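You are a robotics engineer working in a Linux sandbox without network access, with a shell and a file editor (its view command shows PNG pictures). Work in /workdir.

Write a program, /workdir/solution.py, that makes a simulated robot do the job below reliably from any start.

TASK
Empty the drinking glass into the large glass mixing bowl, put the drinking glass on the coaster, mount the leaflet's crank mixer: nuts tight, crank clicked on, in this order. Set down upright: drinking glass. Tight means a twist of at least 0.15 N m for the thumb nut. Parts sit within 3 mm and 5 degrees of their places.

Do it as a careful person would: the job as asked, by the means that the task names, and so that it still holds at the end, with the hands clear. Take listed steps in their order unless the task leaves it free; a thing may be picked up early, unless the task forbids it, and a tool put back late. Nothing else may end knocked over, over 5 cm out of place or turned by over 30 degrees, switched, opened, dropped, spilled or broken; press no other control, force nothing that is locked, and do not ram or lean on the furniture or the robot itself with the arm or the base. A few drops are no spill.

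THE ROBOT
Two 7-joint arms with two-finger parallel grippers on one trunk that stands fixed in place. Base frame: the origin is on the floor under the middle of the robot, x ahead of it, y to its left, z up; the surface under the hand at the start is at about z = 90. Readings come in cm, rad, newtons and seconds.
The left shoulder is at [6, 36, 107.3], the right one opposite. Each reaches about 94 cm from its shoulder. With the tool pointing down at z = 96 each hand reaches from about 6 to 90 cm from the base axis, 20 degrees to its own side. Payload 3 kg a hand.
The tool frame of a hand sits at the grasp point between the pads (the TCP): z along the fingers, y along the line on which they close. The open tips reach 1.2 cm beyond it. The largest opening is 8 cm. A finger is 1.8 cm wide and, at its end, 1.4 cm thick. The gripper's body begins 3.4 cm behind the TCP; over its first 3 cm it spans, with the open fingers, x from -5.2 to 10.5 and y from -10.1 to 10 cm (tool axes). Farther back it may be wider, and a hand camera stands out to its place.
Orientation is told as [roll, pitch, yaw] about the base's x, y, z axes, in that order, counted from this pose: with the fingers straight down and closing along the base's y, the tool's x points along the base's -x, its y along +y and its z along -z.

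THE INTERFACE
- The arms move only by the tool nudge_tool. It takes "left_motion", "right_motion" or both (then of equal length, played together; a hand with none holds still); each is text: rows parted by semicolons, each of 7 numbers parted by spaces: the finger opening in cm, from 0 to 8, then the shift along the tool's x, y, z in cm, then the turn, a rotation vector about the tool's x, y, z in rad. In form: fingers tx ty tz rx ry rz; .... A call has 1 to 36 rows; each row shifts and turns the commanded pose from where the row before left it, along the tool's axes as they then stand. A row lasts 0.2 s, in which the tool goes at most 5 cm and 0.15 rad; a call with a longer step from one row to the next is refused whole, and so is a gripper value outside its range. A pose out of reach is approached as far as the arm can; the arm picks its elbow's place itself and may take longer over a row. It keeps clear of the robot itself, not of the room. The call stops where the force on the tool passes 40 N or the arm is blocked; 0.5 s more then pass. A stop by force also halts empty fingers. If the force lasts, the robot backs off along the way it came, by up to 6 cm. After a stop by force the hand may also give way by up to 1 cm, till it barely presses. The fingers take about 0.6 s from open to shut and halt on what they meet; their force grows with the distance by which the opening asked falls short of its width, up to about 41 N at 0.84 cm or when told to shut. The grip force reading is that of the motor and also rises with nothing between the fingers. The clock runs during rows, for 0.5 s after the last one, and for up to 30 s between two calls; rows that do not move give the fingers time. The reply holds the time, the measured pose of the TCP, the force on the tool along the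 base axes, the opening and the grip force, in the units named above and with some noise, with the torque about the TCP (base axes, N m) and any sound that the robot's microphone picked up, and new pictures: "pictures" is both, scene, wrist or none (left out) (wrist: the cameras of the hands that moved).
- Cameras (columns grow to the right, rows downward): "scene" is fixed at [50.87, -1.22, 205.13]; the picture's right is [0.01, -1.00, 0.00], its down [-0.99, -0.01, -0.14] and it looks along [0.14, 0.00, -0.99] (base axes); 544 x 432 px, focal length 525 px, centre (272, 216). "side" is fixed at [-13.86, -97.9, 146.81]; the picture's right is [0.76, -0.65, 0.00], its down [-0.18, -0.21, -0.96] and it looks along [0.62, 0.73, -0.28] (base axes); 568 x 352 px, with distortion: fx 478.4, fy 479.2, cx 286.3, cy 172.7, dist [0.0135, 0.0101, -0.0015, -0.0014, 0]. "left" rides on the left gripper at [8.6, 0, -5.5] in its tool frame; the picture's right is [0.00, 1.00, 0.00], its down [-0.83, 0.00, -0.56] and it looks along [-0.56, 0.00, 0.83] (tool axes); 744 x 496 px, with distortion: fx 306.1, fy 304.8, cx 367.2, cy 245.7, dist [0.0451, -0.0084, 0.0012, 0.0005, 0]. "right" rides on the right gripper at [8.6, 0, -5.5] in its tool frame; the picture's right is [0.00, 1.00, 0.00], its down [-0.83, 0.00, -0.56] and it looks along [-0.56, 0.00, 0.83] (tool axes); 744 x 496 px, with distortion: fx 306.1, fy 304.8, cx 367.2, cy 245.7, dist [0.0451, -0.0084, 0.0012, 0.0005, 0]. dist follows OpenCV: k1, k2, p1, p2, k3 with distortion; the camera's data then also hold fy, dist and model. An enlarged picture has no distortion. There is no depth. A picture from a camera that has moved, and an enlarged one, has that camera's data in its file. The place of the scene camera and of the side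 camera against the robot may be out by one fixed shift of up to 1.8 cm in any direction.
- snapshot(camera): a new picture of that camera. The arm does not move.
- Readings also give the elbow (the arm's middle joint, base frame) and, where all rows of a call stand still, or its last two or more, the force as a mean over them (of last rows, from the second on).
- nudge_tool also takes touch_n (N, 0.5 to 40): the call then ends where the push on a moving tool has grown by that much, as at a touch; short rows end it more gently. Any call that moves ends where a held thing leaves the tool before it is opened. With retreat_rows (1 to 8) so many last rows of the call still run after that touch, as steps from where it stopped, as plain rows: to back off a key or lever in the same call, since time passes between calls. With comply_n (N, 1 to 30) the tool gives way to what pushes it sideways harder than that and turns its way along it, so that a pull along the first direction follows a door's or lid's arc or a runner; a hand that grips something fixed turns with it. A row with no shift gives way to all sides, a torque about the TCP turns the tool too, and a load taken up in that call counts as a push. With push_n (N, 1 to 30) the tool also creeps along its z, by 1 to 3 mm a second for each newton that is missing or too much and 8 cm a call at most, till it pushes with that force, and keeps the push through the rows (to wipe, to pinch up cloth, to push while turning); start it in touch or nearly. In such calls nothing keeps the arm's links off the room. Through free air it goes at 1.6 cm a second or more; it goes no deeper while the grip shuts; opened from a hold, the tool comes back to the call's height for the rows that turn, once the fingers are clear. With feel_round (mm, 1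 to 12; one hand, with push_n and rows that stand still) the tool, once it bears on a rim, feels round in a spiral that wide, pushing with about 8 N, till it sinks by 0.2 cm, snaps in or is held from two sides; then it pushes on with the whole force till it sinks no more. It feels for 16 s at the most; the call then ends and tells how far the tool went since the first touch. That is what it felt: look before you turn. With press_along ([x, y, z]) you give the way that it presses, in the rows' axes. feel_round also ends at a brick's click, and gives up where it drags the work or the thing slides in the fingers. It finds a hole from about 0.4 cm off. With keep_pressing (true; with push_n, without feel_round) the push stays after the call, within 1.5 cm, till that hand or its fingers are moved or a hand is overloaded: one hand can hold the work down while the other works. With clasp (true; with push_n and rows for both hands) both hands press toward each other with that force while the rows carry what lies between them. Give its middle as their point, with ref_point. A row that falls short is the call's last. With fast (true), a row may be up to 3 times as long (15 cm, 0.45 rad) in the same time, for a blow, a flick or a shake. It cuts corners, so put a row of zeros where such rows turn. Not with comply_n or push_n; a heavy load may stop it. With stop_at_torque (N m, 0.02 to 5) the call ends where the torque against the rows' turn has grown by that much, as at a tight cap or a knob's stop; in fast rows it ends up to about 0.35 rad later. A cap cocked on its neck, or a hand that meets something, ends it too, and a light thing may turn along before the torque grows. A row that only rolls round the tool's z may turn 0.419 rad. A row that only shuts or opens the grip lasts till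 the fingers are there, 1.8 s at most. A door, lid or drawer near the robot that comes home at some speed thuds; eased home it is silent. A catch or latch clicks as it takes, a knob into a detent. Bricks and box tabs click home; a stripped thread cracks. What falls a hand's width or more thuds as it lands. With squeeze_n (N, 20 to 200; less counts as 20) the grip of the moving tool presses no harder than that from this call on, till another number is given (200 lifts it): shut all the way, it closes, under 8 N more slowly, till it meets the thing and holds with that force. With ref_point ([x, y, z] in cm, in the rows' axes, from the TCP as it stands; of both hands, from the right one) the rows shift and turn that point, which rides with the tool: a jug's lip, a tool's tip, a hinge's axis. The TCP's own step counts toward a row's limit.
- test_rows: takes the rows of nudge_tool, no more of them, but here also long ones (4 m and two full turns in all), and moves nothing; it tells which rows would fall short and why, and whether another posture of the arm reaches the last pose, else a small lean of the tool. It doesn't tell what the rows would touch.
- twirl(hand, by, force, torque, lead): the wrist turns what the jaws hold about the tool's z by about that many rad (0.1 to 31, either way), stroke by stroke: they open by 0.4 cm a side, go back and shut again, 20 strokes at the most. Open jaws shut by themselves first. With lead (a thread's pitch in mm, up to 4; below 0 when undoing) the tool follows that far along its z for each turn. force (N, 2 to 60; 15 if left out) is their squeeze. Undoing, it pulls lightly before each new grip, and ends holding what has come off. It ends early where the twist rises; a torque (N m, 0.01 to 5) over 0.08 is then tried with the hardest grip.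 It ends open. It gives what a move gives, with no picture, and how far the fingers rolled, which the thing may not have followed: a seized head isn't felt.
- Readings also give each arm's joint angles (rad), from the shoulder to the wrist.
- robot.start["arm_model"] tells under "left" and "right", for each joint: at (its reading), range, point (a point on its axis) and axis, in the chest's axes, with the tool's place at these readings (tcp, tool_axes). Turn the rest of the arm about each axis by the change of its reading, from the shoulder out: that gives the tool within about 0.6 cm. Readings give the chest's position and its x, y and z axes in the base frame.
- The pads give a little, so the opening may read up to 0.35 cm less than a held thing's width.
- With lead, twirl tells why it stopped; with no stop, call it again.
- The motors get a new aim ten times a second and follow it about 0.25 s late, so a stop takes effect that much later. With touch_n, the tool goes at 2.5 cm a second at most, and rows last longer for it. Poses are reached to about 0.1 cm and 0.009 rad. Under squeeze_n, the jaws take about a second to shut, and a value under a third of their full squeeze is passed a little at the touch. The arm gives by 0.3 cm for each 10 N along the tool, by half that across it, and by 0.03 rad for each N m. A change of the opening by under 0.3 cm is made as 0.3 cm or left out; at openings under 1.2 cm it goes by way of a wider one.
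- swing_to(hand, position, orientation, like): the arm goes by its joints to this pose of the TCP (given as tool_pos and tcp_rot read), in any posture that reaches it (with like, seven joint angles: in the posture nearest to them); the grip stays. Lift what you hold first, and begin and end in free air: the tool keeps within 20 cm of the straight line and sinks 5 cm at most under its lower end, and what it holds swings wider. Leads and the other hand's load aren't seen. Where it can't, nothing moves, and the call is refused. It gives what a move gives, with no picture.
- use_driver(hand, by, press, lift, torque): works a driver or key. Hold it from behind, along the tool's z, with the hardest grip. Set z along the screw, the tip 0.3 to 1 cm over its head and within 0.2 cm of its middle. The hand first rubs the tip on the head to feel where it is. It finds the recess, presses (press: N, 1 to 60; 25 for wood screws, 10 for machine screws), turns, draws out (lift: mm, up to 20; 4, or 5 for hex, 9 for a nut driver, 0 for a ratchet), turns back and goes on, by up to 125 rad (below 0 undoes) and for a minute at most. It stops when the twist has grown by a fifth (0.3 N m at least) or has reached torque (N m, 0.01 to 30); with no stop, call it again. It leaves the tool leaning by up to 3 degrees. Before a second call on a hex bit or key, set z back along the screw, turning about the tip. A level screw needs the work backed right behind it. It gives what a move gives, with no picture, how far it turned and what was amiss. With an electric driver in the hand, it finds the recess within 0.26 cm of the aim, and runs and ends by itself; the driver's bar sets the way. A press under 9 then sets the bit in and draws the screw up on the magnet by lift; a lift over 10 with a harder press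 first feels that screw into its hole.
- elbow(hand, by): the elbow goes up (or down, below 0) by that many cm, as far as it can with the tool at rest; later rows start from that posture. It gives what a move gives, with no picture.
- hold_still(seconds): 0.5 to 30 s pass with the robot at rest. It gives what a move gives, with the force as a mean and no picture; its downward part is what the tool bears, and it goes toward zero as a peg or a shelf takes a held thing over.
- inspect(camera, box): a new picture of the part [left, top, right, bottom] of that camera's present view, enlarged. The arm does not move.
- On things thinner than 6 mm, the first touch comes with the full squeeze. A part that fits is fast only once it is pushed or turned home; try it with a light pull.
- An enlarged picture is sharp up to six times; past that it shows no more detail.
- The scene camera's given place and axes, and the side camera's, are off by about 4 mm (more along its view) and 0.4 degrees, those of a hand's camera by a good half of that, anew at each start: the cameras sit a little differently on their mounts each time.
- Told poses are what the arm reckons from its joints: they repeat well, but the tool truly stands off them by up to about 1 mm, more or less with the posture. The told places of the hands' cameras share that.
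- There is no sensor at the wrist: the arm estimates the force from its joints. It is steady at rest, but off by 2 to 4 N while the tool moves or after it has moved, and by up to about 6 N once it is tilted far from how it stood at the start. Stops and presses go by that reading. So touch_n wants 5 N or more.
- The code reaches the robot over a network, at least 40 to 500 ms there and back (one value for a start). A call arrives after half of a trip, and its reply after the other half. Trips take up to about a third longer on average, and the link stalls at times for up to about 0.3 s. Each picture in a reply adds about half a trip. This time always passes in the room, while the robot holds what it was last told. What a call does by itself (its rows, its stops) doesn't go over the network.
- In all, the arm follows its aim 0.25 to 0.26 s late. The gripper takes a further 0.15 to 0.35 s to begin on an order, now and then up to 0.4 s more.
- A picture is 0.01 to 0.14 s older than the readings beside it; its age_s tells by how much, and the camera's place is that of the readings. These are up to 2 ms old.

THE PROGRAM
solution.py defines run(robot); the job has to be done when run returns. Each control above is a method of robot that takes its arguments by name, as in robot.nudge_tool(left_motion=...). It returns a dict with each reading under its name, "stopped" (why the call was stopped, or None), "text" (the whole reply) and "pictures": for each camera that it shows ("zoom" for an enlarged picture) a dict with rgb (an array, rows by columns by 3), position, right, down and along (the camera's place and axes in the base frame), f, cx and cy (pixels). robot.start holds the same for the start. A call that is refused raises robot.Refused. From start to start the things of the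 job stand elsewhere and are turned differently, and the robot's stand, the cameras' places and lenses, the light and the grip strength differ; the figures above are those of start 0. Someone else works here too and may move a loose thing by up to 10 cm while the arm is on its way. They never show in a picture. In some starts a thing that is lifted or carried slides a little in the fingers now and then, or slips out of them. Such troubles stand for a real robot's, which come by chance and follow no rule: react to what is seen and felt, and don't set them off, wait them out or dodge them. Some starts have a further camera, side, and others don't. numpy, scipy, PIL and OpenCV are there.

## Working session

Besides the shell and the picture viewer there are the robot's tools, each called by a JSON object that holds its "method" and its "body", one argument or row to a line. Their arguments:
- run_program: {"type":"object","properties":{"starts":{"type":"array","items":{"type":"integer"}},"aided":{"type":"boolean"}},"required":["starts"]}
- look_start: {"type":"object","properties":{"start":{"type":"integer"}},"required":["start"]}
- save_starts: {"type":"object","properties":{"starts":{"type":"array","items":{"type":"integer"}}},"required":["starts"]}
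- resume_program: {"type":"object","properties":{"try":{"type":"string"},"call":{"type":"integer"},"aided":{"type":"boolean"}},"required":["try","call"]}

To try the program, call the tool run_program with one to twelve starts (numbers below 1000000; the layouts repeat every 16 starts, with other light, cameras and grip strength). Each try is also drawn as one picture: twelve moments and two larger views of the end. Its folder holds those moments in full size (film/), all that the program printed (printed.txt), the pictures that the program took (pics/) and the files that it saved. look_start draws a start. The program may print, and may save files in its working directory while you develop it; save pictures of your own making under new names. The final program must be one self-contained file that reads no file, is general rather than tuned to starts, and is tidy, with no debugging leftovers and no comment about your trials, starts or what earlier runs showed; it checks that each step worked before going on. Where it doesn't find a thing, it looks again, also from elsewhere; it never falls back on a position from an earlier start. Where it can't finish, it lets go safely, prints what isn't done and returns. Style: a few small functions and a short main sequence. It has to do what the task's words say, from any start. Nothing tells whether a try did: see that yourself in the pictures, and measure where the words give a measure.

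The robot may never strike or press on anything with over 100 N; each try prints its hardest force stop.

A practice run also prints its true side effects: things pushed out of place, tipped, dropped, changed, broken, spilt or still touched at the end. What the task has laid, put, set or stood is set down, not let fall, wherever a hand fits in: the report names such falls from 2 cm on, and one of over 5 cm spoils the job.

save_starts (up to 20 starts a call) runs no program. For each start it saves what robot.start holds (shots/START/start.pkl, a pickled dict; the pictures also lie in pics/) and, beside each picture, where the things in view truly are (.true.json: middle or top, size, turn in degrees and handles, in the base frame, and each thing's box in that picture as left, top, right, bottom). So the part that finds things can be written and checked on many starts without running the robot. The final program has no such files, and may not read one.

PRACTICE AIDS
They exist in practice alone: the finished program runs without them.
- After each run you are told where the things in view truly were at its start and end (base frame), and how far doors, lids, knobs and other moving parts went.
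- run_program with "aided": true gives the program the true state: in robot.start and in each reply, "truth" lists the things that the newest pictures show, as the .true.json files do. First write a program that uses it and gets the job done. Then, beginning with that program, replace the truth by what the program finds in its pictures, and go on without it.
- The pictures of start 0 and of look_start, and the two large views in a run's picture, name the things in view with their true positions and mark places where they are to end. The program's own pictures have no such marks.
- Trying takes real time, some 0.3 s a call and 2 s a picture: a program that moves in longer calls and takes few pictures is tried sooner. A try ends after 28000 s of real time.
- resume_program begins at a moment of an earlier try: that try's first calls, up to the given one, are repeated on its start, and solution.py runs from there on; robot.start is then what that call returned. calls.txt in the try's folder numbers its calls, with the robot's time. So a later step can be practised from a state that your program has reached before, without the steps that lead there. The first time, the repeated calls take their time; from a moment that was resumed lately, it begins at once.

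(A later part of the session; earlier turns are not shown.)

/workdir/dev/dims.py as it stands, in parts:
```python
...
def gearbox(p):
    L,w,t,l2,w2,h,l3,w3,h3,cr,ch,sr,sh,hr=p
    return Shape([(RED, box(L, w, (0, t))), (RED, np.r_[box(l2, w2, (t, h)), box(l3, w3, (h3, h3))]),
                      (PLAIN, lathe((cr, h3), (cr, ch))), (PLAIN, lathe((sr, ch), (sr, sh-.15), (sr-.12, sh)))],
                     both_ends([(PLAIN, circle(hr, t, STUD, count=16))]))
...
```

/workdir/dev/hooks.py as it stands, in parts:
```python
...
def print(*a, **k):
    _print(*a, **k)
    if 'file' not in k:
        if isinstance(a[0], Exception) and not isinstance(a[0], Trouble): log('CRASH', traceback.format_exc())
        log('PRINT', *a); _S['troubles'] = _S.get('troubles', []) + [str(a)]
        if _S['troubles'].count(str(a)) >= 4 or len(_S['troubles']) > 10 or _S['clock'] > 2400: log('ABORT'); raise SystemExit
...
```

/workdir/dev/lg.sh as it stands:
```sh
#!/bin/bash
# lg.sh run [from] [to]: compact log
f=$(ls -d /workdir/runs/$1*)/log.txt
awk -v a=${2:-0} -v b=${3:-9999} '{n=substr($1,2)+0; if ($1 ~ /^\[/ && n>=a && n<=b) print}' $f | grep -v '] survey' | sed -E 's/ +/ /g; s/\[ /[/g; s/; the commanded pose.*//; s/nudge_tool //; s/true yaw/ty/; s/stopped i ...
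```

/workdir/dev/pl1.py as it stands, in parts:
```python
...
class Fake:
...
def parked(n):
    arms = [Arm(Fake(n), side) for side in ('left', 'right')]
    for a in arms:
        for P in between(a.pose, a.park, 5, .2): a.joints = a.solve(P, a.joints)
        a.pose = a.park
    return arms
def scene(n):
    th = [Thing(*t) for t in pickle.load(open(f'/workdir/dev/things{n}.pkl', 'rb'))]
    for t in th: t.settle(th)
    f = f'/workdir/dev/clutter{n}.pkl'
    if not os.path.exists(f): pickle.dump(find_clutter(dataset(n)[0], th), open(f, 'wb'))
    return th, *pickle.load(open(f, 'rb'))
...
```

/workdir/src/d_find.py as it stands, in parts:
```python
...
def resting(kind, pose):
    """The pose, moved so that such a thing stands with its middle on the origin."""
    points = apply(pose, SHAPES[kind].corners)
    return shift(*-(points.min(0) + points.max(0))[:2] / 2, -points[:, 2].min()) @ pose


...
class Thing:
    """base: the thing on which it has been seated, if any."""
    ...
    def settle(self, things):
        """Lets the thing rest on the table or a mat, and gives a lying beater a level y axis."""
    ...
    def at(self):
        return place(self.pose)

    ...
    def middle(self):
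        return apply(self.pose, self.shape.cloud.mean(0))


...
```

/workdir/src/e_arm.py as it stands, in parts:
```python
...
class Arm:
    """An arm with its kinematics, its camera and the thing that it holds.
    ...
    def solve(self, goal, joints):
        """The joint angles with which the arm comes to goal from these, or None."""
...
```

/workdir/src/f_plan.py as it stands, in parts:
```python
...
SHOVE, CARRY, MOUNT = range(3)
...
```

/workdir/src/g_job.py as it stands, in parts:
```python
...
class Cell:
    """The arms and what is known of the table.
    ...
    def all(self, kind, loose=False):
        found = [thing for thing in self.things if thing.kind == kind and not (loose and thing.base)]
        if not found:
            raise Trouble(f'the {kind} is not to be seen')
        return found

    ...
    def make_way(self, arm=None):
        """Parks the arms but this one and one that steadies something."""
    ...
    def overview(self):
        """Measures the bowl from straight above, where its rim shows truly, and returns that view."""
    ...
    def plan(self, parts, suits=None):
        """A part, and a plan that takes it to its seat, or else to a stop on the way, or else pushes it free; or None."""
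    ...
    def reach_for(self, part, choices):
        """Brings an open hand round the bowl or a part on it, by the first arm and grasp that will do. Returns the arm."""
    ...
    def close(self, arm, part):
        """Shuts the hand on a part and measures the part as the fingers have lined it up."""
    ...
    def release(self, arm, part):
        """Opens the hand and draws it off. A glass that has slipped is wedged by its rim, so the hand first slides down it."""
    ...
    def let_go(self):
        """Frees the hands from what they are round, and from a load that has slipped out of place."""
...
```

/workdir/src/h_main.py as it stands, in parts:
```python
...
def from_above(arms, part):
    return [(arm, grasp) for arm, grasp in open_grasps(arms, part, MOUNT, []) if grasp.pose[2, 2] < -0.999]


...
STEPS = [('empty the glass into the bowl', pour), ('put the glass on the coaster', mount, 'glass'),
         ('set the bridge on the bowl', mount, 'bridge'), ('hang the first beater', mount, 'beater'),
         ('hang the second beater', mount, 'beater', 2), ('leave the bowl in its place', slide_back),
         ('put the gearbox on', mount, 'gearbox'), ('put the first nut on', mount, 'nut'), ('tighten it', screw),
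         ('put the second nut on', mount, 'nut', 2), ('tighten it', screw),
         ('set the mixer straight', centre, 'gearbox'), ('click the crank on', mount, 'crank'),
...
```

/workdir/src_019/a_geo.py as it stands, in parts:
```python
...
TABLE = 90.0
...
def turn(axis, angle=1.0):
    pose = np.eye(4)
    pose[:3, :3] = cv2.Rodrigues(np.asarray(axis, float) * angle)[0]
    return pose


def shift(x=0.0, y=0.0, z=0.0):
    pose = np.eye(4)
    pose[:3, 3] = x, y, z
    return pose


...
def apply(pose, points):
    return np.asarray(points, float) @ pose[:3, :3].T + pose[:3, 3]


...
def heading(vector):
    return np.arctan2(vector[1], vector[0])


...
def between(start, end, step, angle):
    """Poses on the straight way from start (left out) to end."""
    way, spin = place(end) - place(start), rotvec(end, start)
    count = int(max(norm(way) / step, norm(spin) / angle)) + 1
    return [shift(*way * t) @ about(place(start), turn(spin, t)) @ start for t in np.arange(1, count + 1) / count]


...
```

{"method": "run_program", "body": {
  "starts": [33,34,35,36,37,38,39,40],
  "aided": true
}}

```text
start 33: the program ran to its end; ended at 954 s after 538 calls; force stops 0; side effects: none; picture: runs/027_start33/film.png
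truly, at the start (base frame, cm): drinking glass middle [66.4, -2.8, 95.4], turned -90.0 degrees; large glass mixing bowl middle [59.0, 15.2, 95.2], turned -92.0 degrees; coaster top [69.9, -18.3, 90.5], turned -117.0 degrees; mixer bridge middle [59.0, 46.5, 93.3], turned 0.0 degrees; beater middle [79.4, 28.6, 91.6], turned 146.0 degrees; beater middle [75.3, 45.2, 92.4], turned -179.0 degrees; gearbox middle [55.9, 36.0, 93.1], turned 0.0 degrees; thumb nut middle [49.0, -5.7, 91.6], turned -87.0 degrees; thumb nut middle [51.1, -10.6, 91.6], turned -1.0 degrees; crank middle [55.7, -8.9, 93.1], turned -87.0 degrees; mixer board middle [62.5, 41.0, 95.6], turned -90.0 degrees; balloon whisk middle [62.8, 57.5, 92.2], turned 4.0 degrees; crank board middle [52.7, -9.0, 90.8], turned -87.0 degrees; glass flour bowl middle [59.0, -31.5, 94.5], turned -70.0 degrees
truly, at the end (base frame, cm): drinking glass middle [69.9, -18.1, 96.0], turned 90.0 degrees; large glass mixing bowl middle [59.0, 15.2, 95.2], turned -92.0 degrees; coaster top [70.0, -18.4, 90.5], turned -117.0 degrees; mixer bridge middle [59.0, 15.2, 101.6], turned 91.0 degrees; beater middle [59.0, 17.4, 97.5], turned 150.0 degrees; beater middle [59.0, 13.0, 97.5], turned 91.0 degrees; gearbox middle [59.0, 15.3, 104.3], turned 90.0 degrees; thumb nut middle [59.0, 7.0, 103.2], turned -120.0 degrees; thumb nut middle [58.9, 23.4, 103.2], turned -36.0 degrees; crank middle [59.0, 12.5, 107.7], turned -89.0 degrees; glass flour bowl middle [59.0, -31.5, 94.5], turned -70.0 degrees; balloon whisk middle [62.8, 57.5, 92.2], turned 4.0 degrees; rubber spatula middle [58.0, -49.0, 90.6], turned 3.0 degrees; mixer board middle [62.5, 41.0, 95.6], turned -90.0 degrees; pastry brush middle [59.0, -56.5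, 90.6], turned -4.0 degrees
truly, parts that move: kitchen scale tare button slides from 0 (shut) to 2 (open) mm: -0 at the start, -0 to -0 on the way, -0 at the end

start 34: the program ran to its end; ended at 1025 s after 590 calls; force stops 0; side effects: none; picture: runs/027_start34/film.png
truly, at the start (base frame, cm): drinking glass middle [70.6, -22.9, 95.4], turned -80.0 degrees; large glass mixing bowl middle [70.0, -5.0, 95.2], turned -90.0 degrees; coaster top [74.6, -36.8, 90.5], turned -96.0 degrees; mixer bridge middle [63.9, 26.4, 93.3], turned 0.0 degrees; beater middle [73.8, 14.7, 97.4], turned -90.0 degrees; beater middle [82.2, 21.3, 92.0], turned 79.0 degrees; gearbox middle [58.7, 13.3, 93.1], turned -169.0 degrees; thumb nut middle [53.7, -26.0, 91.6], turned -90.0 degrees; thumb nut middle [53.7, -33.0, 91.6], turned -90.0 degrees; crank middle [61.9, -34.0, 91.8], turned -170.0 degrees; crank board middle [57.2, -29.5, 90.8], turned -90.0 degrees; glass flour bowl middle [64.0, -51.5, 94.5], turned -70.0 degrees; coaster middle [74.6, -36.8, 90.3], turned -96.0 degrees
truly, at the end (base frame, cm): drinking glass middle [74.6, -36.8, 96.0], turned 130.0 degrees; large glass mixing bowl middle [70.0, -5.0, 95.2], turned -90.0 degrees; coaster top [74.7, -36.8, 90.5], turned -96.0 degrees; mixer bridge middle [69.9, -5.0, 101.6], turned -90.0 degrees; beater middle [69.9, -2.8, 97.5], turned -90.0 degrees; beater middle [69.9, -7.3, 97.5], turned 75.0 degrees; gearbox middle [70.0, -4.9, 104.3], turned 90.0 degrees; thumb nut middle [69.9, 3.2, 103.2], turned -122.0 degrees; thumb nut middle [69.9, -13.2, 103.2], turned -126.0 degrees; crank middle [70.1, -7.7, 107.7], turned -89.0 degrees; kitchen scale tare button middle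 [54.4, 57.5, 91.9], slid to -0.0 (shut 0.0, open 0.2); glass flour bowl middle [64.0, -51.5, 94.5], turned -70.0 degrees; balloon whisk middle [67.8, 37.5, 92.2], turned 4.0 degrees; crank board middle [57.2, -29.5, 90.8], turned -90.0 degrees
truly, parts that move: kitchen scale tare button slides from 0 (shut) to 2 (open) mm: -0 at the start, -0 to -0 on the way, -0 at the end
the fingers have no good hold on the beater
the beater is not to be seen

start 35: the program ran to its end; ended at 956 s after 572 calls; force stops 0; side effects: none; picture: runs/027_start35/film.png
truly, at the start (base frame, cm): drinking glass middle [78.6, -12.5, 95.4], turned -85.0 degrees; large glass mixing bowl middle [75.0, 5.0, 95.2], turned -90.0 degrees; coaster top [85.4, -27.7, 90.5], turned -102.0 degrees; mixer bridge middle [69.0, 36.5, 93.3], turned 0.0 degrees; beater middle [60.6, 1.3, 91.7], turned 19.0 degrees; beater middle [61.3, 17.1, 92.1], turned 39.0 degrees; gearbox middle [65.9, 26.0, 93.1], turned 0.0 degrees; thumb nut middle [58.0, -15.8, 91.6], turned -85.0 degrees; thumb nut middle [58.6, -22.8, 91.6], turned -85.0 degrees; crank middle [63.9, -18.1, 92.0], turned -75.0 degrees; crank board middle [61.8, -19.0, 90.8], turned -85.0 degrees
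truly, at the end (base frame, cm): drinking glass middle [85.2, -27.6, 96.0], turned 125.0 degrees; large glass mixing bowl middle [75.0, 5.0, 95.2], turned -90.0 degrees; coaster top [85.4, -27.7, 90.5], turned -102.0 degrees; mixer bridge middle [75.0, 5.1, 101.6], turned -90.0 degrees; beater middle [75.1, 7.4, 97.5], turned 170.0 degrees; beater middle [75.1, 2.9, 97.5], turned 91.0 degrees; gearbox middle [75.0, 5.1, 104.3], turned -90.0 degrees; thumb nut middle [75.0, 13.3, 103.2], turned -115.0 degrees; thumb nut middle [75.0, -3.1, 103.2], turned -123.0 degrees; crank middle [75.0, 2.2, 107.7], turned -90.0 degrees
truly, parts that move: kitchen scale tare button slides from 0 (shut) to 2 (open) mm: -0 at the start, -0 to -0 on the way, -0 at the end
the beater is not where it was

start 36: the program ran to its end; ended at 887 s after 509 calls; force stops 0; side effects: none; picture: runs/027_start36/film.png
truly, at the start (base frame, cm): drinking glass middle [73.4, -3.3, 95.4], turned -83.0 degrees; large glass mixing bowl middle [70.0, 15.0, 95.2], turned -90.0 degrees; coaster top [72.5, -19.7, 90.5], turned -95.0 degrees; mixer bridge middle [65.1, 46.1, 93.3], turned -1.0 degrees; beater middle [74.9, 34.3, 97.4], turned -91.0 degrees; beater middle [81.7, 34.3, 97.4], turned -91.0 degrees; gearbox middle [61.9, 35.7, 93.1], turned -1.0 degrees; thumb nut middle [53.5, -4.8, 91.6], turned -81.0 degrees; thumb nut middle [54.6, -11.7, 91.6], turned -81.0 degrees; crank middle [60.8, -5.7, 92.0], turned -124.0 degrees; crank board middle [57.5, -7.7, 90.8], turned -81.0 degrees
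truly, at the end (base frame, cm): drinking glass middle [72.8, -19.8, 96.0], turned 97.0 degrees; large glass mixing bowl middle [70.0, 15.0, 95.2], turned -90.0 degrees; coaster top [72.5, -19.7, 90.5], turned -95.0 degrees; mixer bridge middle [70.0, 15.1, 101.6], turned -90.0 degrees; beater middle [70.0, 17.2, 97.5], turned -90.0 degrees; beater middle [69.9, 12.9, 97.5], turned -91.0 degrees; gearbox middle [70.0, 15.1, 104.3], turned -90.0 degrees; thumb nut middle [70.0, 6.9, 103.2], turned -111.0 degrees; thumb nut middle [70.0, 23.3, 103.2], turned -112.0 degrees; crank middle [70.1, 12.2, 107.7], turned -89.0 degrees; glass flour bowl middle [64.0, -31.5, 94.5], turned -70.0 degrees; balloon whisk middle [67.8, 57.5, 92.2], turned 4.0 degrees

start 37: the program ran to its end; ended at 956 s after 566 calls; force stops 0; side effects: none; picture: runs/027_start37/film.png
truly, at the start (base frame, cm): drinking glass middle [82.2, -15.8, 95.4], turned -154.0 degrees; large glass mixing bowl middle [53.2, -0.8, 95.2], turned 0.0 degrees; coaster top [79.8, -32.4, 90.5], turned -120.0 degrees; mixer bridge middle [64.0, 31.5, 93.3], turned 0.0 degrees; beater middle [77.8, 9.0, 91.7], turned 12.0 degrees; beater middle [82.6, 23.3, 92.2], turned 107.0 degrees; gearbox middle [60.9, 21.0, 93.1], turned 0.0 degrees; thumb nut middle [53.4, -19.6, 91.6], turned -92.0 degrees; thumb nut middle [53.1, -26.6, 91.6], turned -92.0 degrees; crank middle [59.0, -20.7, 92.0], turned 88.0 degrees; crank board middle [56.7, -23.3, 90.8], turned -92.0 degrees
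truly, at the end (base frame, cm): drinking glass middle [79.8, -32.3, 96.0], turned 26.0 degrees; large glass mixing bowl middle [53.2, -0.8, 95.2], turned 0.0 degrees; coaster top [79.8, -32.4, 90.5], turned -120.0 degrees; mixer bridge middle [53.2, -1.0, 101.6], turned 90.0 degrees; beater middle [53.2, 1.2, 97.5], turned 46.0 degrees; beater middle [53.3, -3.2, 97.5], turned 51.0 degrees; gearbox middle [53.3, -1.0, 104.3], turned 90.0 degrees; thumb nut middle [53.3, -9.2, 103.2], turned -134.0 degrees; thumb nut middle [53.2, 7.2, 103.2], turned -122.0 degrees; crank middle [53.3, 1.9, 107.7], turned 90.0 degrees; kitchen scale tare button middle [54.4, 62.5, 91.9], slid to -0.0 (shut 0.0, open 0.2); glass flour bowl middle [64.0, -46.5, 94.5], turned -70.0 degrees; balloon whisk middle [67.8, 42.5, 92.2], turned 4.0 degrees
truly, parts that move: kitchen scale tare button slides from 0 (shut) to 2 (open) mm: -0 at the start, -0 to -0 on the way, -0 at the end
there is no way to lift the crank

start 38: the program ran to its end; ended at 974 s after 577 calls; force stops 0; side effects: none; picture: runs/027_start38/film.png
truly, at the start (base frame, cm): drinking glass middle [78.7, -22.2, 95.4], turned -177.0 degrees; large glass mixing bowl middle [70.0, -5.0, 95.2], turned -90.0 degrees; coaster top [77.7, -36.8, 90.5], turned -64.0 degrees; mixer bridge middle [59.4, 25.8, 93.3], turned 0.0 degrees; beater middle [78.3, 22.5, 92.1], turned -84.0 degrees; beater middle [76.1, 14.0, 97.4], turned -90.0 degrees; gearbox middle [56.3, 15.3, 93.1], turned 0.0 degrees; thumb nut middle [53.0, -28.0, 91.6], turned -97.0 degrees; thumb nut middle [53.9, -32.3, 91.6], turned -76.0 degrees; crank middle [59.0, -24.0, 92.0], turned -61.0 degrees; glass flour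 bowl middle [64.0, -51.5, 94.5], turned -70.0 degrees; crank board middle [56.4, -28.1, 90.8], turned -76.0 degrees
truly, at the end (base frame, cm): drinking glass middle [77.8, -36.8, 96.0], turned -12.0 degrees; large glass mixing bowl middle [70.0, -5.0, 95.2], turned -90.0 degrees; coaster top [77.7, -36.8, 90.5], turned -64.0 degrees; mixer bridge middle [70.1, -5.1, 101.6], turned -91.0 degrees; beater middle [70.0, -7.3, 97.5], turned 119.0 degrees; beater middle [70.2, -2.9, 97.5], turned -100.0 degrees; gearbox middle [70.1, -5.0, 104.3], turned -91.0 degrees; thumb nut middle [70.3, 3.1, 103.2], turned -140.0 degrees; thumb nut middle [69.9, -13.3, 103.2], turned -110.0 degrees; crank middle [70.0, -7.9, 107.7], turned -91.0 degrees; kitchen scale tare button middle [54.4, 57.5, 91.9], slid to -0.0 (shut 0.0, open 0.2); glass flour bowl middle [64.0, -51.5, 94.5], turned -70.0 degrees; balloon whisk middle [67.8, 37.5, 92.2], turned 4.0 degrees; crank board middle [56.4, -28.1, 90.8], turned -76.0 degrees
truly, parts that move: kitchen scale tare button slides from 0 (shut) to 2 (open) mm: -0 at the start, -0 to -0 on the way, -0 at the end
the left arm fell short: stopped in row 6 (left hand): the held thing left the tool; the commanded pose is now the measured one

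start 39: the program ran to its end; ended at 922 s after 553 calls; force stops 0; side effects: none; picture: runs/027_start39/film.png
truly, at the start (base frame, cm): drinking glass middle [74.2, -24.2, 95.4], turned -2.0 degrees; large glass mixing bowl middle [63.6, -3.8, 95.2], turned 2.0 degrees; coaster top [68.5, -37.2, 90.5], turned -84.0 degrees; mixer bridge middle [59.0, 26.5, 93.3], turned 0.0 degrees; beater middle [78.7, -0.9, 91.7], turned 1.0 degrees; beater middle [75.7, 14.8, 97.4], turned -90.0 degrees; gearbox middle [48.8, 14.7, 93.1], turned -6.0 degrees; thumb nut middle [48.5, -25.9, 91.6], turned -81.0 degrees; thumb nut middle [49.6, -32.8, 91.6], turned -81.0 degrees; crank middle [55.4, -28.3, 93.1], turned -81.0 degrees
truly, at the end (base frame, cm): drinking glass middle [68.4, -37.4, 96.0], turned 163.0 degrees; large glass mixing bowl middle [63.3, -3.9, 95.2], turned 2.0 degrees; coaster top [68.5, -37.2, 90.5], turned -83.0 degrees; mixer bridge middle [63.2, -3.7, 101.6], turned 90.0 degrees; beater middle [63.3, -5.9, 97.5], turned 124.0 degrees; beater middle [63.3, -1.5, 97.5], turned -103.0 degrees; gearbox middle [63.2, -3.8, 104.3], turned -90.0 degrees; thumb nut middle [63.3, -11.9, 103.2], turned -123.0 degrees; thumb nut middle [63.2, 4.5, 103.2], turned -113.0 degrees; crank middle [63.3, -6.6, 107.7], turned -90.0 degrees; glass flour bowl middle [59.0, -51.5, 94.5], turned -70.0 degrees; balloon whisk middle [62.8, 37.5, 92.2], turned 4.0 degrees; crank board middle [52.5, -28.8, 90.8], turned -81.0 degrees; tablespoon middle [59.0, 46.0, 90.9], turned -2.0 degrees; kitchen scale middle [58.0, 63.0, 90.9], turned -90.0 degrees
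truly, parts that move: kitchen scale tare button slides from 0 (shut) to 2 (open) mm: -0 at the start, -0 to -0 on the way, -0 at the end
no hand can get at the beater

start 40: the program ran to its end; ended at 969 s after 498 calls; force stops 0; side effects: none; picture: runs/027_start40/film.png
truly, at the start (base frame, cm): drinking glass middle [69.7, -13.8, 95.4], turned -85.0 degrees; large glass mixing bowl middle [65.0, 5.0, 95.2], turned -90.0 degrees; coaster top [71.2, -27.1, 90.5], turned -119.0 degrees; mixer bridge middle [59.0, 36.5, 93.3], turned 0.0 degrees; beater middle [68.9, 24.8, 97.4], turned -90.0 degrees; beater middle [79.1, 28.8, 92.1], turned -134.0 degrees; gearbox middle [49.2, 22.0, 93.1], turned 9.0 degrees; thumb nut middle [48.5, -15.4, 91.6], turned -86.0 degrees; thumb nut middle [49.0, -22.4, 91.6], turned -86.0 degrees; crank middle [55.8, -15.9, 92.0], turned 179.0 degrees; mixer board middle [62.5, 31.0, 95.6], turned -90.0 degrees
truly, at the end (base frame, cm): drinking glass middle [71.2, -26.9, 96.0], turned 82.0 degrees; large glass mixing bowl middle [65.0, 5.0, 95.2], turned -90.0 degrees; coaster top [71.2, -27.0, 90.5], turned -119.0 degrees; mixer bridge middle [65.0, 5.1, 101.6], turned -90.0 degrees; beater middle [65.1, 2.8, 97.5], turned -89.0 degrees; beater middle [65.0, 7.3, 97.5], turned -31.0 degrees; gearbox middle [65.0, 5.1, 104.3], turned 90.0 degrees; thumb nut middle [65.1, -3.1, 103.2], turned -127.0 degrees; thumb nut middle [65.0, 13.3, 103.2], turned -113.0 degrees; crank middle [65.0, 2.2, 107.7], turned -90.0 degrees; glass flour bowl middle [59.0, -41.5, 94.5], turned -70.0 degrees; balloon whisk middle [62.8, 47.5, 92.2], turned 4.0 degrees
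truly, parts that move: kitchen scale tare button slides from 0 (shut) to 2 (open) mm: -0 at the start, -0 to -0 on the way, -0 at the end
```

```bash
cd /workdir; for s in 33 34 35 36 37 38 39 40; do echo == $s; W=200 dev/lg.sh 027_start$s | grep "TROUBLE\|WEDGED\|ASIDE\|INJECT\|SETDOWN\|CRASH\|PRINT\|centred\|^\[.*end clock\|lowered False" | cut -c1-170; done
```

```text
== 33
[480] centred gearbox est [0.03 0.01] true [array([0., 0.]), array([0., 0.])]
[535] centred crank est [0. 0.03] true [array([0. , 0.1]), array([0., 0.])]
[538] end clock 953.6 real 2398
== 34
[142] TROUBLE in close the fingers have no good hold on the beater [0.39, 0.39, 0.36, 0.37, 0.41, 0.44, 0.41, 0.69, 0.34]
[142] PRINT the fingers have no good hold on the beater
[172] PRINT the beater is not to be seen
[317] lowered False off [0.02 0.03 0.95] dist 0.96 q [1.07 0.64 -0.97 1.5 0.53 1.29 0.04]
[523] centred gearbox est [0.05 0. ] true [array([0.1, 0. ]), array([0. , -0.1])]
[587] centred crank est [0.02 0.11] true [array([0. , 0.1]), array([-0.1, 0. ])]
[590] end clock 1025.0 real 2505
== 35
[54] INJECT back 20 7.98
[66] WEDGED
[129] TROUBLE in measure the beater is not where it was [0.09, 0.08, 0.08, 0.1, 0.13, 0.15, 0.07, 0.1, 0.04]
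[129] PRINT the beater is not where it was
[508] centred gearbox est [-0.11 0.06] true [array([0. , 0.1]), array([-0.1, 0.1])]
[569] centred crank est [-0.01 -0.03] true [array([0. , 0.1]), array([0. , 0.1])]
[572] end clock 956.3 real 2432
== 36
[215] lowered False off [-0.01 0.1 0.88] dist 0.90 q [0.24 0.91 0.72 0.9 -0.56 1.48 0.77]
[225] lowered False off [-0.12 0.08 0.87] dist 0.88 q [0.25 0.9 0.7 0.89 -0.54 1.48 0.76]
[335] lowered False off [0.06 -0.12 0.98] dist 1.00 q [0.06 0.33 0.16 1.67 -0.05 1.15 0.58]
[441] centred gearbox est [0.07 0.03] true [array([0.1, 0. ]), array([0., 0.])]
[506] centred crank est [0.02 0.11] true [array([0. , 0.1]), array([0. , 0.1])]
[509] end clock 887.4 real 2313
== 37
[446] centred gearbox est [-0. -0.] true [array([0., 0.]), array([-0.1, 0. ])]
[464] TROUBLE in take there is no way to lift the crank [0.29, 0.67, 0.22, 0.28, 0.29, 0.23, 0.22, 0.15, 0.71]
[464] PRINT there is no way to lift the crank
[563] centred crank est [0.08 -0.07] true [array([0.1, -0.2]), array([0. , -0.2])]
[566] end clock 956.1 real 2542
== 38
[44] ASIDE
[54] WEDGED
[234] TROUBLE in go the left arm fell short: r 6: the held thing left the tool
[234] PRINT the left arm fell short: r 6: the held thing left the tool
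[494] centred gearbox est [-0.05 0.11] true [array([0. , 0.1]), array([0., 0.])]
[574] centred crank est [0.05 0. ] true [array([0.1, 0. ]), array([0.1, -0.1])]
[577] end clock 974.0 real 2371
== 39
[148] PRINT no hand can get at the beater
[512] centred gearbox est [0.05 0.01] true [array([0., 0.]), array([0. , 0.1])]
[548] centred crank est [-0.01 0.07] true [array([-0.1, 0.1]), array([-0.1, 0.2])]
[553] end clock 921.5 real 2414
== 40
[54] INJECT back 20 7.96
[66] WEDGED
[432] centred gearbox est [0.13 0.03] true [array([0.1, 0.1]), array([0.2, 0. ])]
[495] centred crank est [-0.02 -0.01] true [array([0. , 0.1]), array([0. , 0.1])]
[498] end clock 968.6 real 2373
```

```bash
cd /workdir && W=190 dev/lg.sh 027_start34 125 215 | cut -c1-190 | head -30; echo; W=190 dev/lg.sh 027_start37 446 510 | cut -c1-190 | head -24
```

```text
[127] meas beater [0.66] n1 moved 0.16 at [69.77 -2.92 97.51] yaw 0.4 tilt 0.4 ERR [-0.03 -0.02 0.01] ty -90.0 tilt 0
[127] put done
[127] ==== step 4 mount beater 2 clock 243.7 real 618
[132] planned in 1 s
[132] approach beater left w 1.8 use 1 [85.39 21.26 94.15] lean 21 yaw -88 None
[135] meas beater [0.62] n1 moved 0.25 at [82.18 21.23 92.02] yaw 167.7 tilt 92.1 ERR [-0.02 -0.07 0.02] ty 79.0 tilt 92
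[137] left [85.26, 23.16, 98.54] F [1.1, 2.6, 1.5] op 3.19 ['left OOR: row 1 (row 1: the arm is stretched; short ']
[139] meas beater [0.67] n2 moved 0.12 at [82.18 21.18 91.97] yaw 167.7 tilt 92.4 ERR [-0.02 -0.12 -0.03] ty 79.0 tilt 92
[140] at [85.49 21.25 93.94] lean 21 yaw -87 q [0.12 1.2 -0.06 0.52 0.43 1.43 -1.5 ]
[142] meas beater [0.39, 0.39, 0.36, 0.37, 0.41, 0.44, 0.41, 0.69, 0.34] n1 moved 2.55 at [82.15 20.18 91.96] yaw 179.1 tilt 92.3 ERR [0.05 -0.22 -0.04] ty 94.0 tilt 92
[142] TROUBLE in close the fingers have no good hold on the beater [0.39, 0.39, 0.36, 0.37, 0.41, 0.44, 0.41, 0.69, 0.34]
[142] PRINT the fingers have no good hold on the beater
[142] LETGO
[172] PRINT the beater is not to be seen
[172] LETGO
[206] planned in 1 s
[206] approach beater left w 3.7 use 1 [85.95 20.43 92.72] lean 6 yaw -167 None
[209] meas beater [0.57, 0.55, 0.46, 0.31, 0.39, 0.57, 0.27, 0.36, 0.33] n1 moved 0.16 at [82.1 20.3 91.97] yaw -177.4 tilt 91.3 ERR [-0. -0.1 -0.03] ty 94.0 tilt 92
[212] meas beater [0.63] n2 moved 0.12 at [82.05 20.28 91.95] yaw -177.2 tilt 92.0 ERR [-0.05 -0.12 -0.05] ty 94.0 tilt 92
[213] at [85.86 20.44 92.56] lean 5 yaw -167 q [0.43 1.16 -0.57 0.73 0.5 1.28 -2.85]
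[215] meas beater [0.65] n1 moved 0.09 at [82.05 20.21 91.94] yaw -177.4 tilt 91.5 ERR [-0.05 -0.19 -0.06] ty 93.0 tilt 92
[215] closed 3.55 35.2

[446] meas bowl [0.91] n1 moved 0.05 at [53.3 -0.79 95.15] yaw -0.0 tilt 0.0 ERR [0.1 0.01 -0.05] ty 0.0 tilt 0
[446] meas gearbox [0.51, 0.51, 0.51, 0.51, 0.51, 0.51, 0.51] n1 moved 0.11 at [53.3 -0.79 104.38] yaw 90.0 tilt 0.0 ERR [0.1 0.01 0.08] ty 90.0 tilt 0
[446] centred gearbox est [-0. -0.] true [array([0., 0.]), array([-0.1, 0. ])]
[446] ==== step 12 mount crank clock 760.1 real 2012
[455] planned in 9 s
[455] approach crank right w 1.9 use 1 [57.56 -23.59 92.6 ] lean 10 yaw -101 None
[458] meas crank [0.74] n1 moved 0.44 at [59.16 -20.8 91.88] yaw 88.0 tilt 86.3 ERR [0.16 -0. -0.12] ty 88.0 tilt 82
[461] meas crank [0.69] n2 moved 0.05 at [59.16 -20.81 91.85] yaw 87.8 tilt 86.5 ERR [0.16 -0.01 -0.15] ty 88.0 tilt 82
[462] at [57.65 -23.66 92.6 ] lean 6 yaw -102 q [-0.26 0.14 0.48 2.35 -0.04 0.56 2.03]
[464] meas crank [0.29, 0.67, 0.22, 0.28, 0.29, 0.23, 0.22, 0.15, 0.71] n1 moved 1.47 at [59.79 -21.01 91.98] yaw 77.0 tilt 86.4 ERR [0.09 -0.01 -0.02] ty 77.0 tilt 86
[464] closed 1.85 39.1
[464] TROUBLE in take there is no way to lift the crank [0.29, 0.67, 0.22, 0.28, 0.29, 0.23, 0.22, 0.15, 0.71]
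[464] PRINT there is no way to lift the crank
[464] LETGO
[502] planned in 1 s
[502] approach crank right w 2.35 use 1 [61.85 -18.64 92.56] lean 19 yaw 167 None
[505] meas crank [0.57, 0.42, 0.43, 0.58, 0.58, 0.56, 0.54, 0.48, 0.38] n1 moved 0.39 at [59.64 -20.98 91.93] yaw 77.6 tilt 83.0 ERR [0.04 -0.08 -0.07] ty 77.0 tilt 82
[508] meas crank [0.61, 0.54, 0.57, 0.61, 0.61, 0.61, 0.56, 0.58, 0.42] n2 moved 0.09 at [59.62 -20.99 91.95] yaw 77.2 tilt 81.6 ERR [0.02 -0.09 -0.05] ty 77.0 tilt 82
[509] at [61.69 -18.55 92.51] lean 15 yaw 166 q [0.68 0.45 -0.44 1.85 0.27 1.15 -2.8 ]
```

View /workdir/runs/027_start37/film.png

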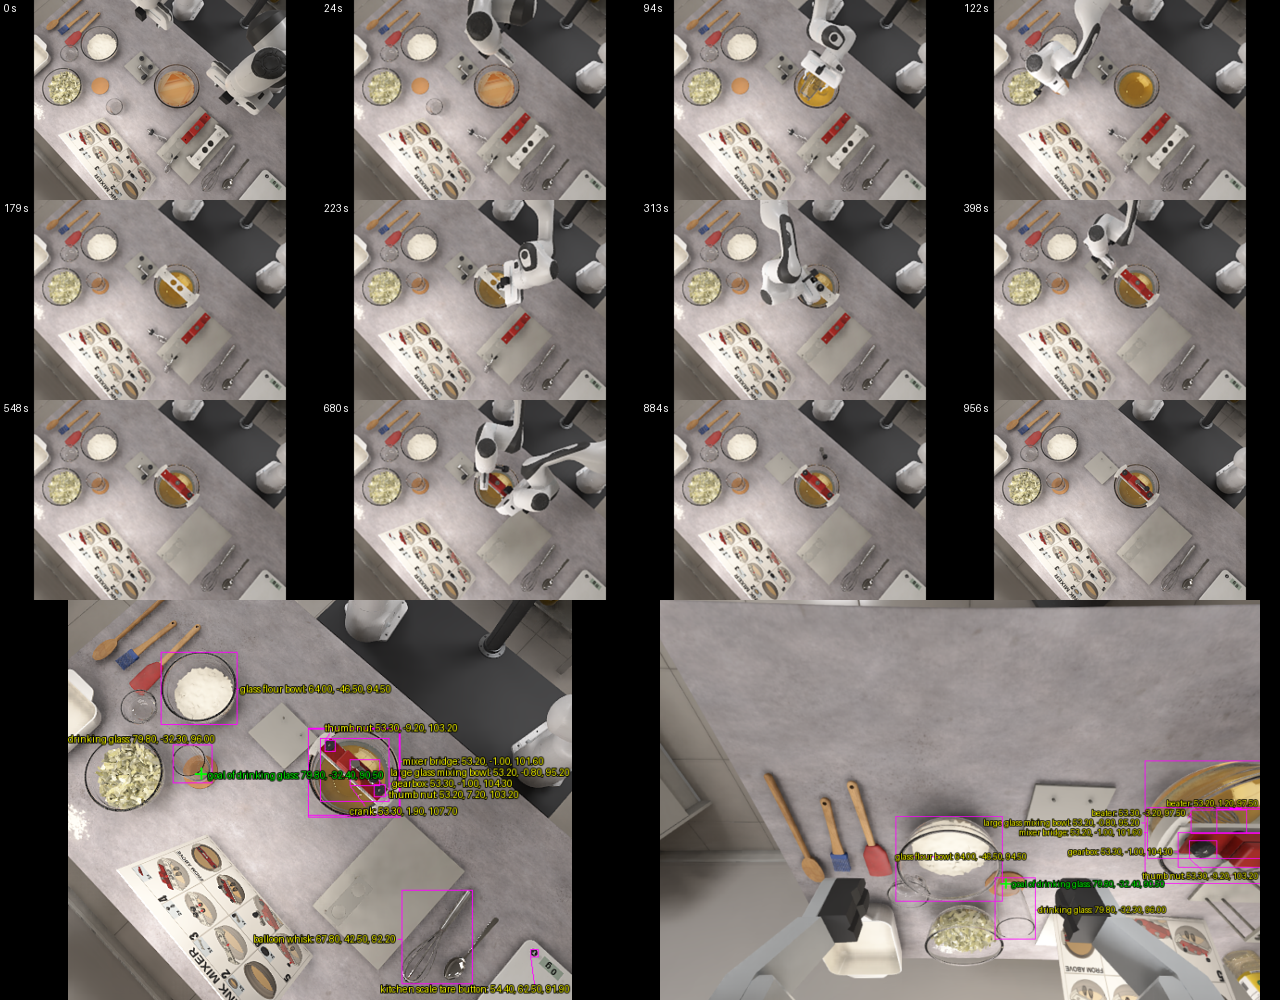

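```bash
cd /workdir && cat dev/pl3.py dev/pl1.py; ls dev; ls shots | head -40
```

```text
from pl1 import *
def make(n):
    c = Cell(Fake(n)); c.arms = parked(n); c.things, c.clutter, c.places = scene(n)
    return c
def skew(g): return np.degrees(np.arcsin(abs(g.pose[2, 1])))
if __name__ == '__main__':
  for n in map(int, sys.argv[1:]):
    c = make(n); out = []
    for kind in ('glass', 'bridge', 'beater', 'beater', 'gearbox', 'nut', 'nut', 'crank'):
        loose = [p for p in c.all(kind) if not p.base]; t0 = time.time()
        try:
            part, plan = c.plan(loose); txt = gd(c.room(part), part, plan) + f' m{plan.grasp.use} sk{skew(plan.grasp):.0f}' + (f' PUSH{plan.push.round(0)}' if plan.push is not None else '')
        except TypeError: part, txt = loose[0], 'NONE'
        seat = c.seats(kind)[0]; part.pose, part.base = seat.base.pose @ seat.poses[0], seat.base
        if kind in ('beater', 'crank') or 'g1.' not in txt or ' m2' not in txt: out.append(f'{kind[:3]}: {txt} {time.time() - t0:.0f}s')
    print(n, ' | '.join(out), flush=True)
from lib import *
class Fake:
    def __init__(s, n): s.start = pickle.load(open(f'/workdir/shots/{n}/start.pkl', 'rb'))
    def test_rows(s, **k): return {'text': ''}
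def parked(n):
    arms = [Arm(Fake(n), side) for side in ('left', 'right')]
    for a in arms:
        for P in between(a.pose, a.park, 5, .2): a.joints = a.solve(P, a.joints)
        a.pose = a.park
    return arms
def scene(n):
    th = [Thing(*t) for t in pickle.load(open(f'/workdir/dev/things{n}.pkl', 'rb'))]
    for t in th: t.settle(th)
    f = f'/workdir/dev/clutter{n}.pkl'
    if not os.path.exists(f): pickle.dump(find_clutter(dataset(n)[0], th), open(f, 'wb'))
    return th, *pickle.load(open(f, 'rb'))
def gd(room, part, r):
    if not r: return 'NONE'
    g = r.grasp; T = part.pose @ g.pose
    return f"{r.arm.side[0]} w{g.width} c{g.cost:.1f} t{np.degrees(np.arccos(-T[2,2])):.0f} y{np.degrees(heading(-T[:3,0])):.0f} g{room.hand_gap(T, g.opening):.1f}"
a.txt
b.txt
b1.py
base.py
build.py
bz.py
cal1.pkl
cal1.py
cal2.py
cal3.py
cal4.py
cal5.py
cal6.py
cal7.py
cal8.py
cl1.py
cl2.py
clutter0.pkl
clutter1.pkl
clutter10.pkl
clutter11.pkl
clutter12.pkl
clutter13.pkl
clutter14.pkl
clutter15.pkl
clutter2.pkl
clutter3.pkl
clutter4.pkl
clutter5.pkl
clutter6.pkl
clutter7.pkl
clutter8.pkl
clutter9.pkl
det1.py
det2.py
dims.py
dims2.py
exp.py
fit1.py
g1.py
gl.py
gl2.py
hooks.py
lay.py
lay2.py
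lf.py
lg.sh
lib.py
mont.py
o1.txt
o2.txt
pl1.py
pl2.py
pl3.py
rep.py
slip.py
strokes.py
sv_022_start16.pkl
sv_022_start17.pkl
sv_022_start19.pkl
sv_022_start20.pkl
sv_022_start21.pkl
sv_022_start22.pkl
sv_022_start25.pkl
sv_022_start26.pkl
t1.py
t10.py
t11.py
t12.py
t13.py
t14.py
t15.py
t16.py
t17.py
t2.py
t3.py
t4.py
t5.py
t6.py
t7.py
t8.py
t9.py
things0.pkl
things1.pkl
things10.pkl
things11.pkl
things12.pkl
things13.pkl
things14.pkl
things15.pkl
things2.pkl
things3.pkl
things4.pkl
things5.pkl
things6.pkl
things7.pkl
things8.pkl
things9.pkl
top.py
util.py
w1.py
w2.py
w3.py
w4.py
w5.py
0
1
10
11
12
13
14
15
2
3
4
5
6
7
8
9
```

```bash
cd /workdir/dev && cat > l2.py <<'E'
from pl1 import *
for n in range(16):
    th = scene(n)[0]; B = next(t for t in th if t.kind == 'leaflet').at[:2]; mb = next(t for t in th if t.kind == 'mixer board')
    def d(t):
        ax = t.pose[:3, 2] if t.kind == 'beater' and not t.hangs else t.pose[:3, 0]
        return f"{t.kind[:4]}({t.middle[0]-B[0]+90:.0f},{t.middle[1]-B[1]:.0f},{np.degrees(heading(ax)):.0f}{'h' if t.hangs else ''}{'s' if t.kind=='crank' and t.pose[2,2]<.9 else ''})"
    print(n, B.round(0), ' '.join(d(t) for k in ('bowl', 'glass', 'coaster', 'mixer board', 'bridge', 'gearbox', 'beater', 'crank') for t in th if t.kind == k))
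E
python l2.py
```

```text
0 [106.  -3.] bowl(59,-2,-0) glas(59,-19,0) coas(66,-33,0) mixe(59,23,-0) brid(53,30,0) gear(44,20,169) beat(73,28,130) beat(57,12,159) cran(51,-23,-71s)
1 [94. 17.] bowl(55,-2,0) glas(62,-20,0) coas(66,-36,-1) mixe(60,23,0) brid(55,29,0) gear(52,19,-0) beat(71,28,91) beat(75,12,50) cran(51,-27,-87)
2 [97. -2.] bowl(63,-3,-0) glas(64,-21,-0) coas(68,-34,-1) mixe(63,22,0) brid(57,29,0) gear(52,15,11) beat(67,17,0h) beat(76,23,-12) cran(55,-32,-170s)
3 [105.  10.] bowl(60,-5,-0) glas(63,-23,0) coas(70,-38,0) mixe(60,20,-0) brid(54,26,-0) gear(51,16,-0) beat(46,7,-55) beat(45,-9,-71) cran(49,-29,-75s)
4 [99. 19.] bowl(62,-4,-0) glas(65,-22,-0) coas(64,-38,0) mixe(62,21,-1) brid(57,28,-0) gear(54,17,-1) beat(66,16,-1h) beat(73,16,1h) cran(52,-25,-124s)
5 [101.   2.] bowl(42,-2,0) glas(71,-17,0) coas(68,-34,1) mixe(58,23,0) brid(53,30,0) gear(50,19,0) beat(70,22,-164) beat(67,7,-85) cran(47,-22,88s)
6 [101.  -7.] bowl(59,2,-0) glas(68,-15,-0) coas(67,-30,-0) mixe(54,26,-1) brid(49,33,-0) gear(45,22,-1) beat(65,21,1h) beat(67,29,-175) cran(49,-18,-61s)
7 [97. -4.] bowl(57,-0,0) glas(68,-21,-0) coas(62,-34,-0) mixe(58,23,-0) brid(53,30,-0) gear(42,19,174) beat(69,19,-0h) beat(72,2,-91) cran(49,-25,-81)
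8 [94. 12.] bowl(61,-7,0) glas(66,-26,0) coas(67,-39,-0) mixe(61,17,0) brid(55,24,0) gear(45,10,9) beat(65,12,-0h) beat(75,17,135) cran(51,-29,179s)
9 [92.  8.] bowl(63,-3,0) glas(64,-22,0) coas(68,-37,-1) mixe(63,22,0) brid(57,28,0) gear(51,15,0) beat(67,20,-1h) beat(76,22,20) cran(53,-28,-93)
10 [101.   6.] bowl(59,-1,0) glas(63,-20,-0) coas(69,-34,-0) mixe(59,24,-0) brid(53,30,-0) gear(50,20,-0) beat(71,24,155) beat(70,15,-92) cran(51,-23,115s)
11 [99.  3.] bowl(61,-3,0) glas(67,-21,-0) coas(66,-34,0) mixe(63,22,0) brid(57,29,0) gear(54,18,0) beat(67,17,2h) beat(79,27,-76) cran(51,-27,64s)
12 [95.  6.] bowl(60,-1,0) glas(65,-19,0) coas(64,-35,-1) mixe(60,24,0) brid(54,30,-0) gear(51,17,19) beat(64,19,-0h) beat(71,19,0h) cran(49,-27,174s)
13 [96.  4.] bowl(45,-4,0) glas(65,-23,0) coas(65,-35,1) mixe(59,21,0) brid(46,20,11) gear(66,-7,126) beat(69,14,110) beat(64,29,23) cran(51,-28,-90)
14 [97.  5.] bowl(58,-0,0) glas(70,-18,0) coas(69,-30,-1) mixe(58,24,-0) brid(52,31,-0) gear(49,20,-0) beat(69,19,0h) beat(62,19,-0h) cran(50,-21,-164s)
15 [92.  3.] bowl(63,-3,-0) glas(67,-21,-0) coas(68,-36,1) mixe(63,22,-0) brid(57,29,-0) gear(54,18,-0) beat(77,26,-46) beat(45,7,-129) cran(53,-28,-85)
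```

```bash
cd /workdir/dev && cat > syn.py <<'E'
"""Whole job on made-up layouts with a kinematic robot and perfect sight."""
import lib
from pl1 import *
import copy, traceback
G = lib.__dict__
def layout(seed):
    rng = np.random.default_rng(seed); n = seed % 16
    th, clutter, places = scene(n); mb = next(t for t in th if t.kind == 'mixer board'); O = mb.at[:2] - (60, 23)
    def clear(t, pose, gap):
        pts = apply(pose, t.shape.cloud)
        if pts[:, 0].min() < 30: return False
        if cKDTree(clutter[:, :2]).query(pts[:, :2])[0].min() < gap + .5: return False
        for o in th:
            if o is t or o.kind in ('mixer board', 'crank board') and t.kind in ('beater', 'crank', 'gearbox', 'bridge') and o.kind != 'mixer board': continue
            c = apply(o.pose, o.shape.cloud)
            if o.kind == 'mixer board' and t.kind in ('beater', 'gearbox', 'bridge'): c = c[c[:, 2] > 91.2]
            k = 3 if t.kind == 'beater' and 'bowl' in o.kind or o.kind == 'mixer board' and t.kind == 'beater' else 2
            if cKDTree(c[:, :k]).query(pts[:, :k])[0].min() < gap: return False
            if o.kind in ('bowl', 'side bowl', 'coaster', 'glass') and norm(pts[:, :2] - o.at[:2], axis=1).min() < (7 if 'bowl' in o.kind else 5): return False
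        return True
    def scatter(t, xs, ys, rest, gap=1.0, spin=pi):
        for _ in range(300):
            pose = shift(rng.uniform(*xs) + O[0], rng.uniform(*ys) + O[1], TABLE) @ resting(t.kind, turn(Z, rng.uniform(-spin, spin)) @ rest)
            if clear(t, pose, gap):
                t.pose = pose
                on = (abs(apply(inv(mb.pose), apply(pose, t.shape.corners))[:, :2]) < (17, 11.5)).all(1).any()
                if on and t.kind in ('beater', 'gearbox', 'bridge') or t.kind == 'crank': t.pose = shift(z=.8) @ pose
                return
    K = lambda k: [t for t in th if t.kind == k]
    if rng.random() < .3: scatter(K('bowl')[0], (42, 64), (-8, 4), shift(), 1.5)
    scatter(K('glass')[0], (57, 73), (-28, -13), shift(), 1.5)
    if rng.random() < .25: scatter(K('bridge')[0], (42, 70), (8, 35), shift(), 1, 1)
    if rng.random() < .5: scatter(K('gearbox')[0], (42, 70), (-10, 25), shift(), 1)
    for b in K('beater'):
        if rng.random() < .8: scatter(b, (43, 79), (-10, 32), turn(Y, 1.48), 0.7); b.settle([])
    cb = K('crank board')[0].at[:2] - O
    if rng.random() < .8: scatter(K('crank')[0], (cb[0] - 1, cb[0] + 6), (cb[1] - 6, cb[1] + 6), turn(X, rng.choice([1.43, -1.43])), 0.6)
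    clouds = [apply(t.pose, t.shape.cloud) for t in th]
    places = np.array(list(product(range(35, 56, 4), range(-32, 33, 4))))
    space = cKDTree(np.vstack([clutter, *clouds])[:, :2]).query(places)[0]
    return n, th, clutter, places[space > min(9, space.max() - 1)]
def send(arm, rows, **o):
    pose, goal = arm.pose, arm.pose
    for r in rows:
        goal = goal @ shift(*r[:3]) @ turn(r[3:]); q = arm.solve(goal, arm.joints)
        if q is not None: arm.joints, pose = q, goal
    arm.pose = pose; arm.width = arm.opening or arm.grasp.width; arm.reply = {'stopped': None, 'text': 'snap'}
    if arm.held: arm.held.pose = arm.pose @ arm.grip
    return arm.reply
def reaches(arm, way):
    q = arm.joints
    for a, b in zip([arm.pose, *way], way):
        for p in between(a, b, 5, .3):
            if (q := arm.solve(p, q)) is None: return False
    return True
def swing_home(arm): arm.pose, arm.joints = arm.park, arm.home
def new_cell(seed):
    n, *rest = layout(seed); c = Cell(Fake(n)); c.arms = parked(n); c.things, c.clutter, c.places = rest
    for a in c.arms: a.home = a.joints
    c.robot.hold_still = lambda **k: None
    for a in c.arms: a.read = lambda r: None
    return c
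Arm.send, Arm.reaches, Arm.swing_home = send, reaches, swing_home
Cell.look = lambda c, arm: None
Cell.measure = lambda *a: 0
def survey(c): c.planned = None; c.make_way()
Cell.survey = survey
Thing.refit = lambda t, *a, **k: (t.pose, 1)
def run_down(arm, nut, gearbox): nut.pose = shift(z=gearbox.at[2] + .4 - nut.at[2]) @ nut.pose; return True
G['run_down'] = run_down
_take = Cell.take
def take(c, part, plan):
    OUT.append(part.kind[:2] + ('' if plan.grasp.use == MOUNT else '*' if plan.push is None else '>'))
    try: return _take(c, part, plan)
    finally:
        if plan.push is not None: part.pose = shift(*plan.push * [1, 1, 0]) @ part.pose
Cell.take = take
def job(seed):
    global OUT
    OUT = []; c = new_cell(seed); t0 = time.time()
    for name, step, *d in STEPS:
        errs = []
        for tries in range(6):
            try:
                if tries: c.let_go(); c.survey()
                if step is centre:
                    c.overview(); h = c.all(d[0])[0]; a = c.reach_for(h, from_above(c.arms, h)); c.close(a, h); c.release(a, h)
                else: step(c, *d)
                break
            except Exception as e:
                errs.append(str(e) if isinstance(e, Trouble) else traceback.format_exc()[-300:]); OUT.append('[' + errs[-1] + ']')
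                if errs.count(errs[-1]) >= 3: tries = 5; break
        else: tries = 5
        if tries == 5: OUT.append('FAIL ' + name); break
    print(seed, ' '.join(OUT), '%.0fs' % (time.time() - t0), flush=True)
    return c
if __name__ == '__main__':
    for seed in eval(sys.argv[1]): job(seed)
E
export OMP_NUM_THREADS=1; (timeout 500 python syn.py "range(0,6,2)" > /tmp/s0.txt 2>&1 &); timeout 500 python syn.py "range(1,6,2)"; cat /tmp/s0.txt
```

```text
1 gl br be* be be* be ge nu nu cr* cr 17s
3 gl [no hand can get at the bridge] [no hand can get at the bridge] [no hand can get at the bridge] FAIL set the bridge on the bowl 2s
5 gl br be be* be ge nu nu cr* cr* cr 25s
0 gl br be be* be ge ge nu nu cr* cr cr cr cr cr cr cr cr [the crank does not stay in its place] cr cr cr cr cr cr cr cr cr [the crank does not stay in its place] cr cr cr cr cr cr cr cr cr [the crank does not stay in its place] FAIL click the crank on 26s
2 gl br be* be be* be ge nu nu cr* cr 6s
4 gl br be be ge nu nu [the right arm fell short: out of reach] [the right arm fell short: out of reach] [the right arm fell short: out of reach] FAIL tighten it 4s
```

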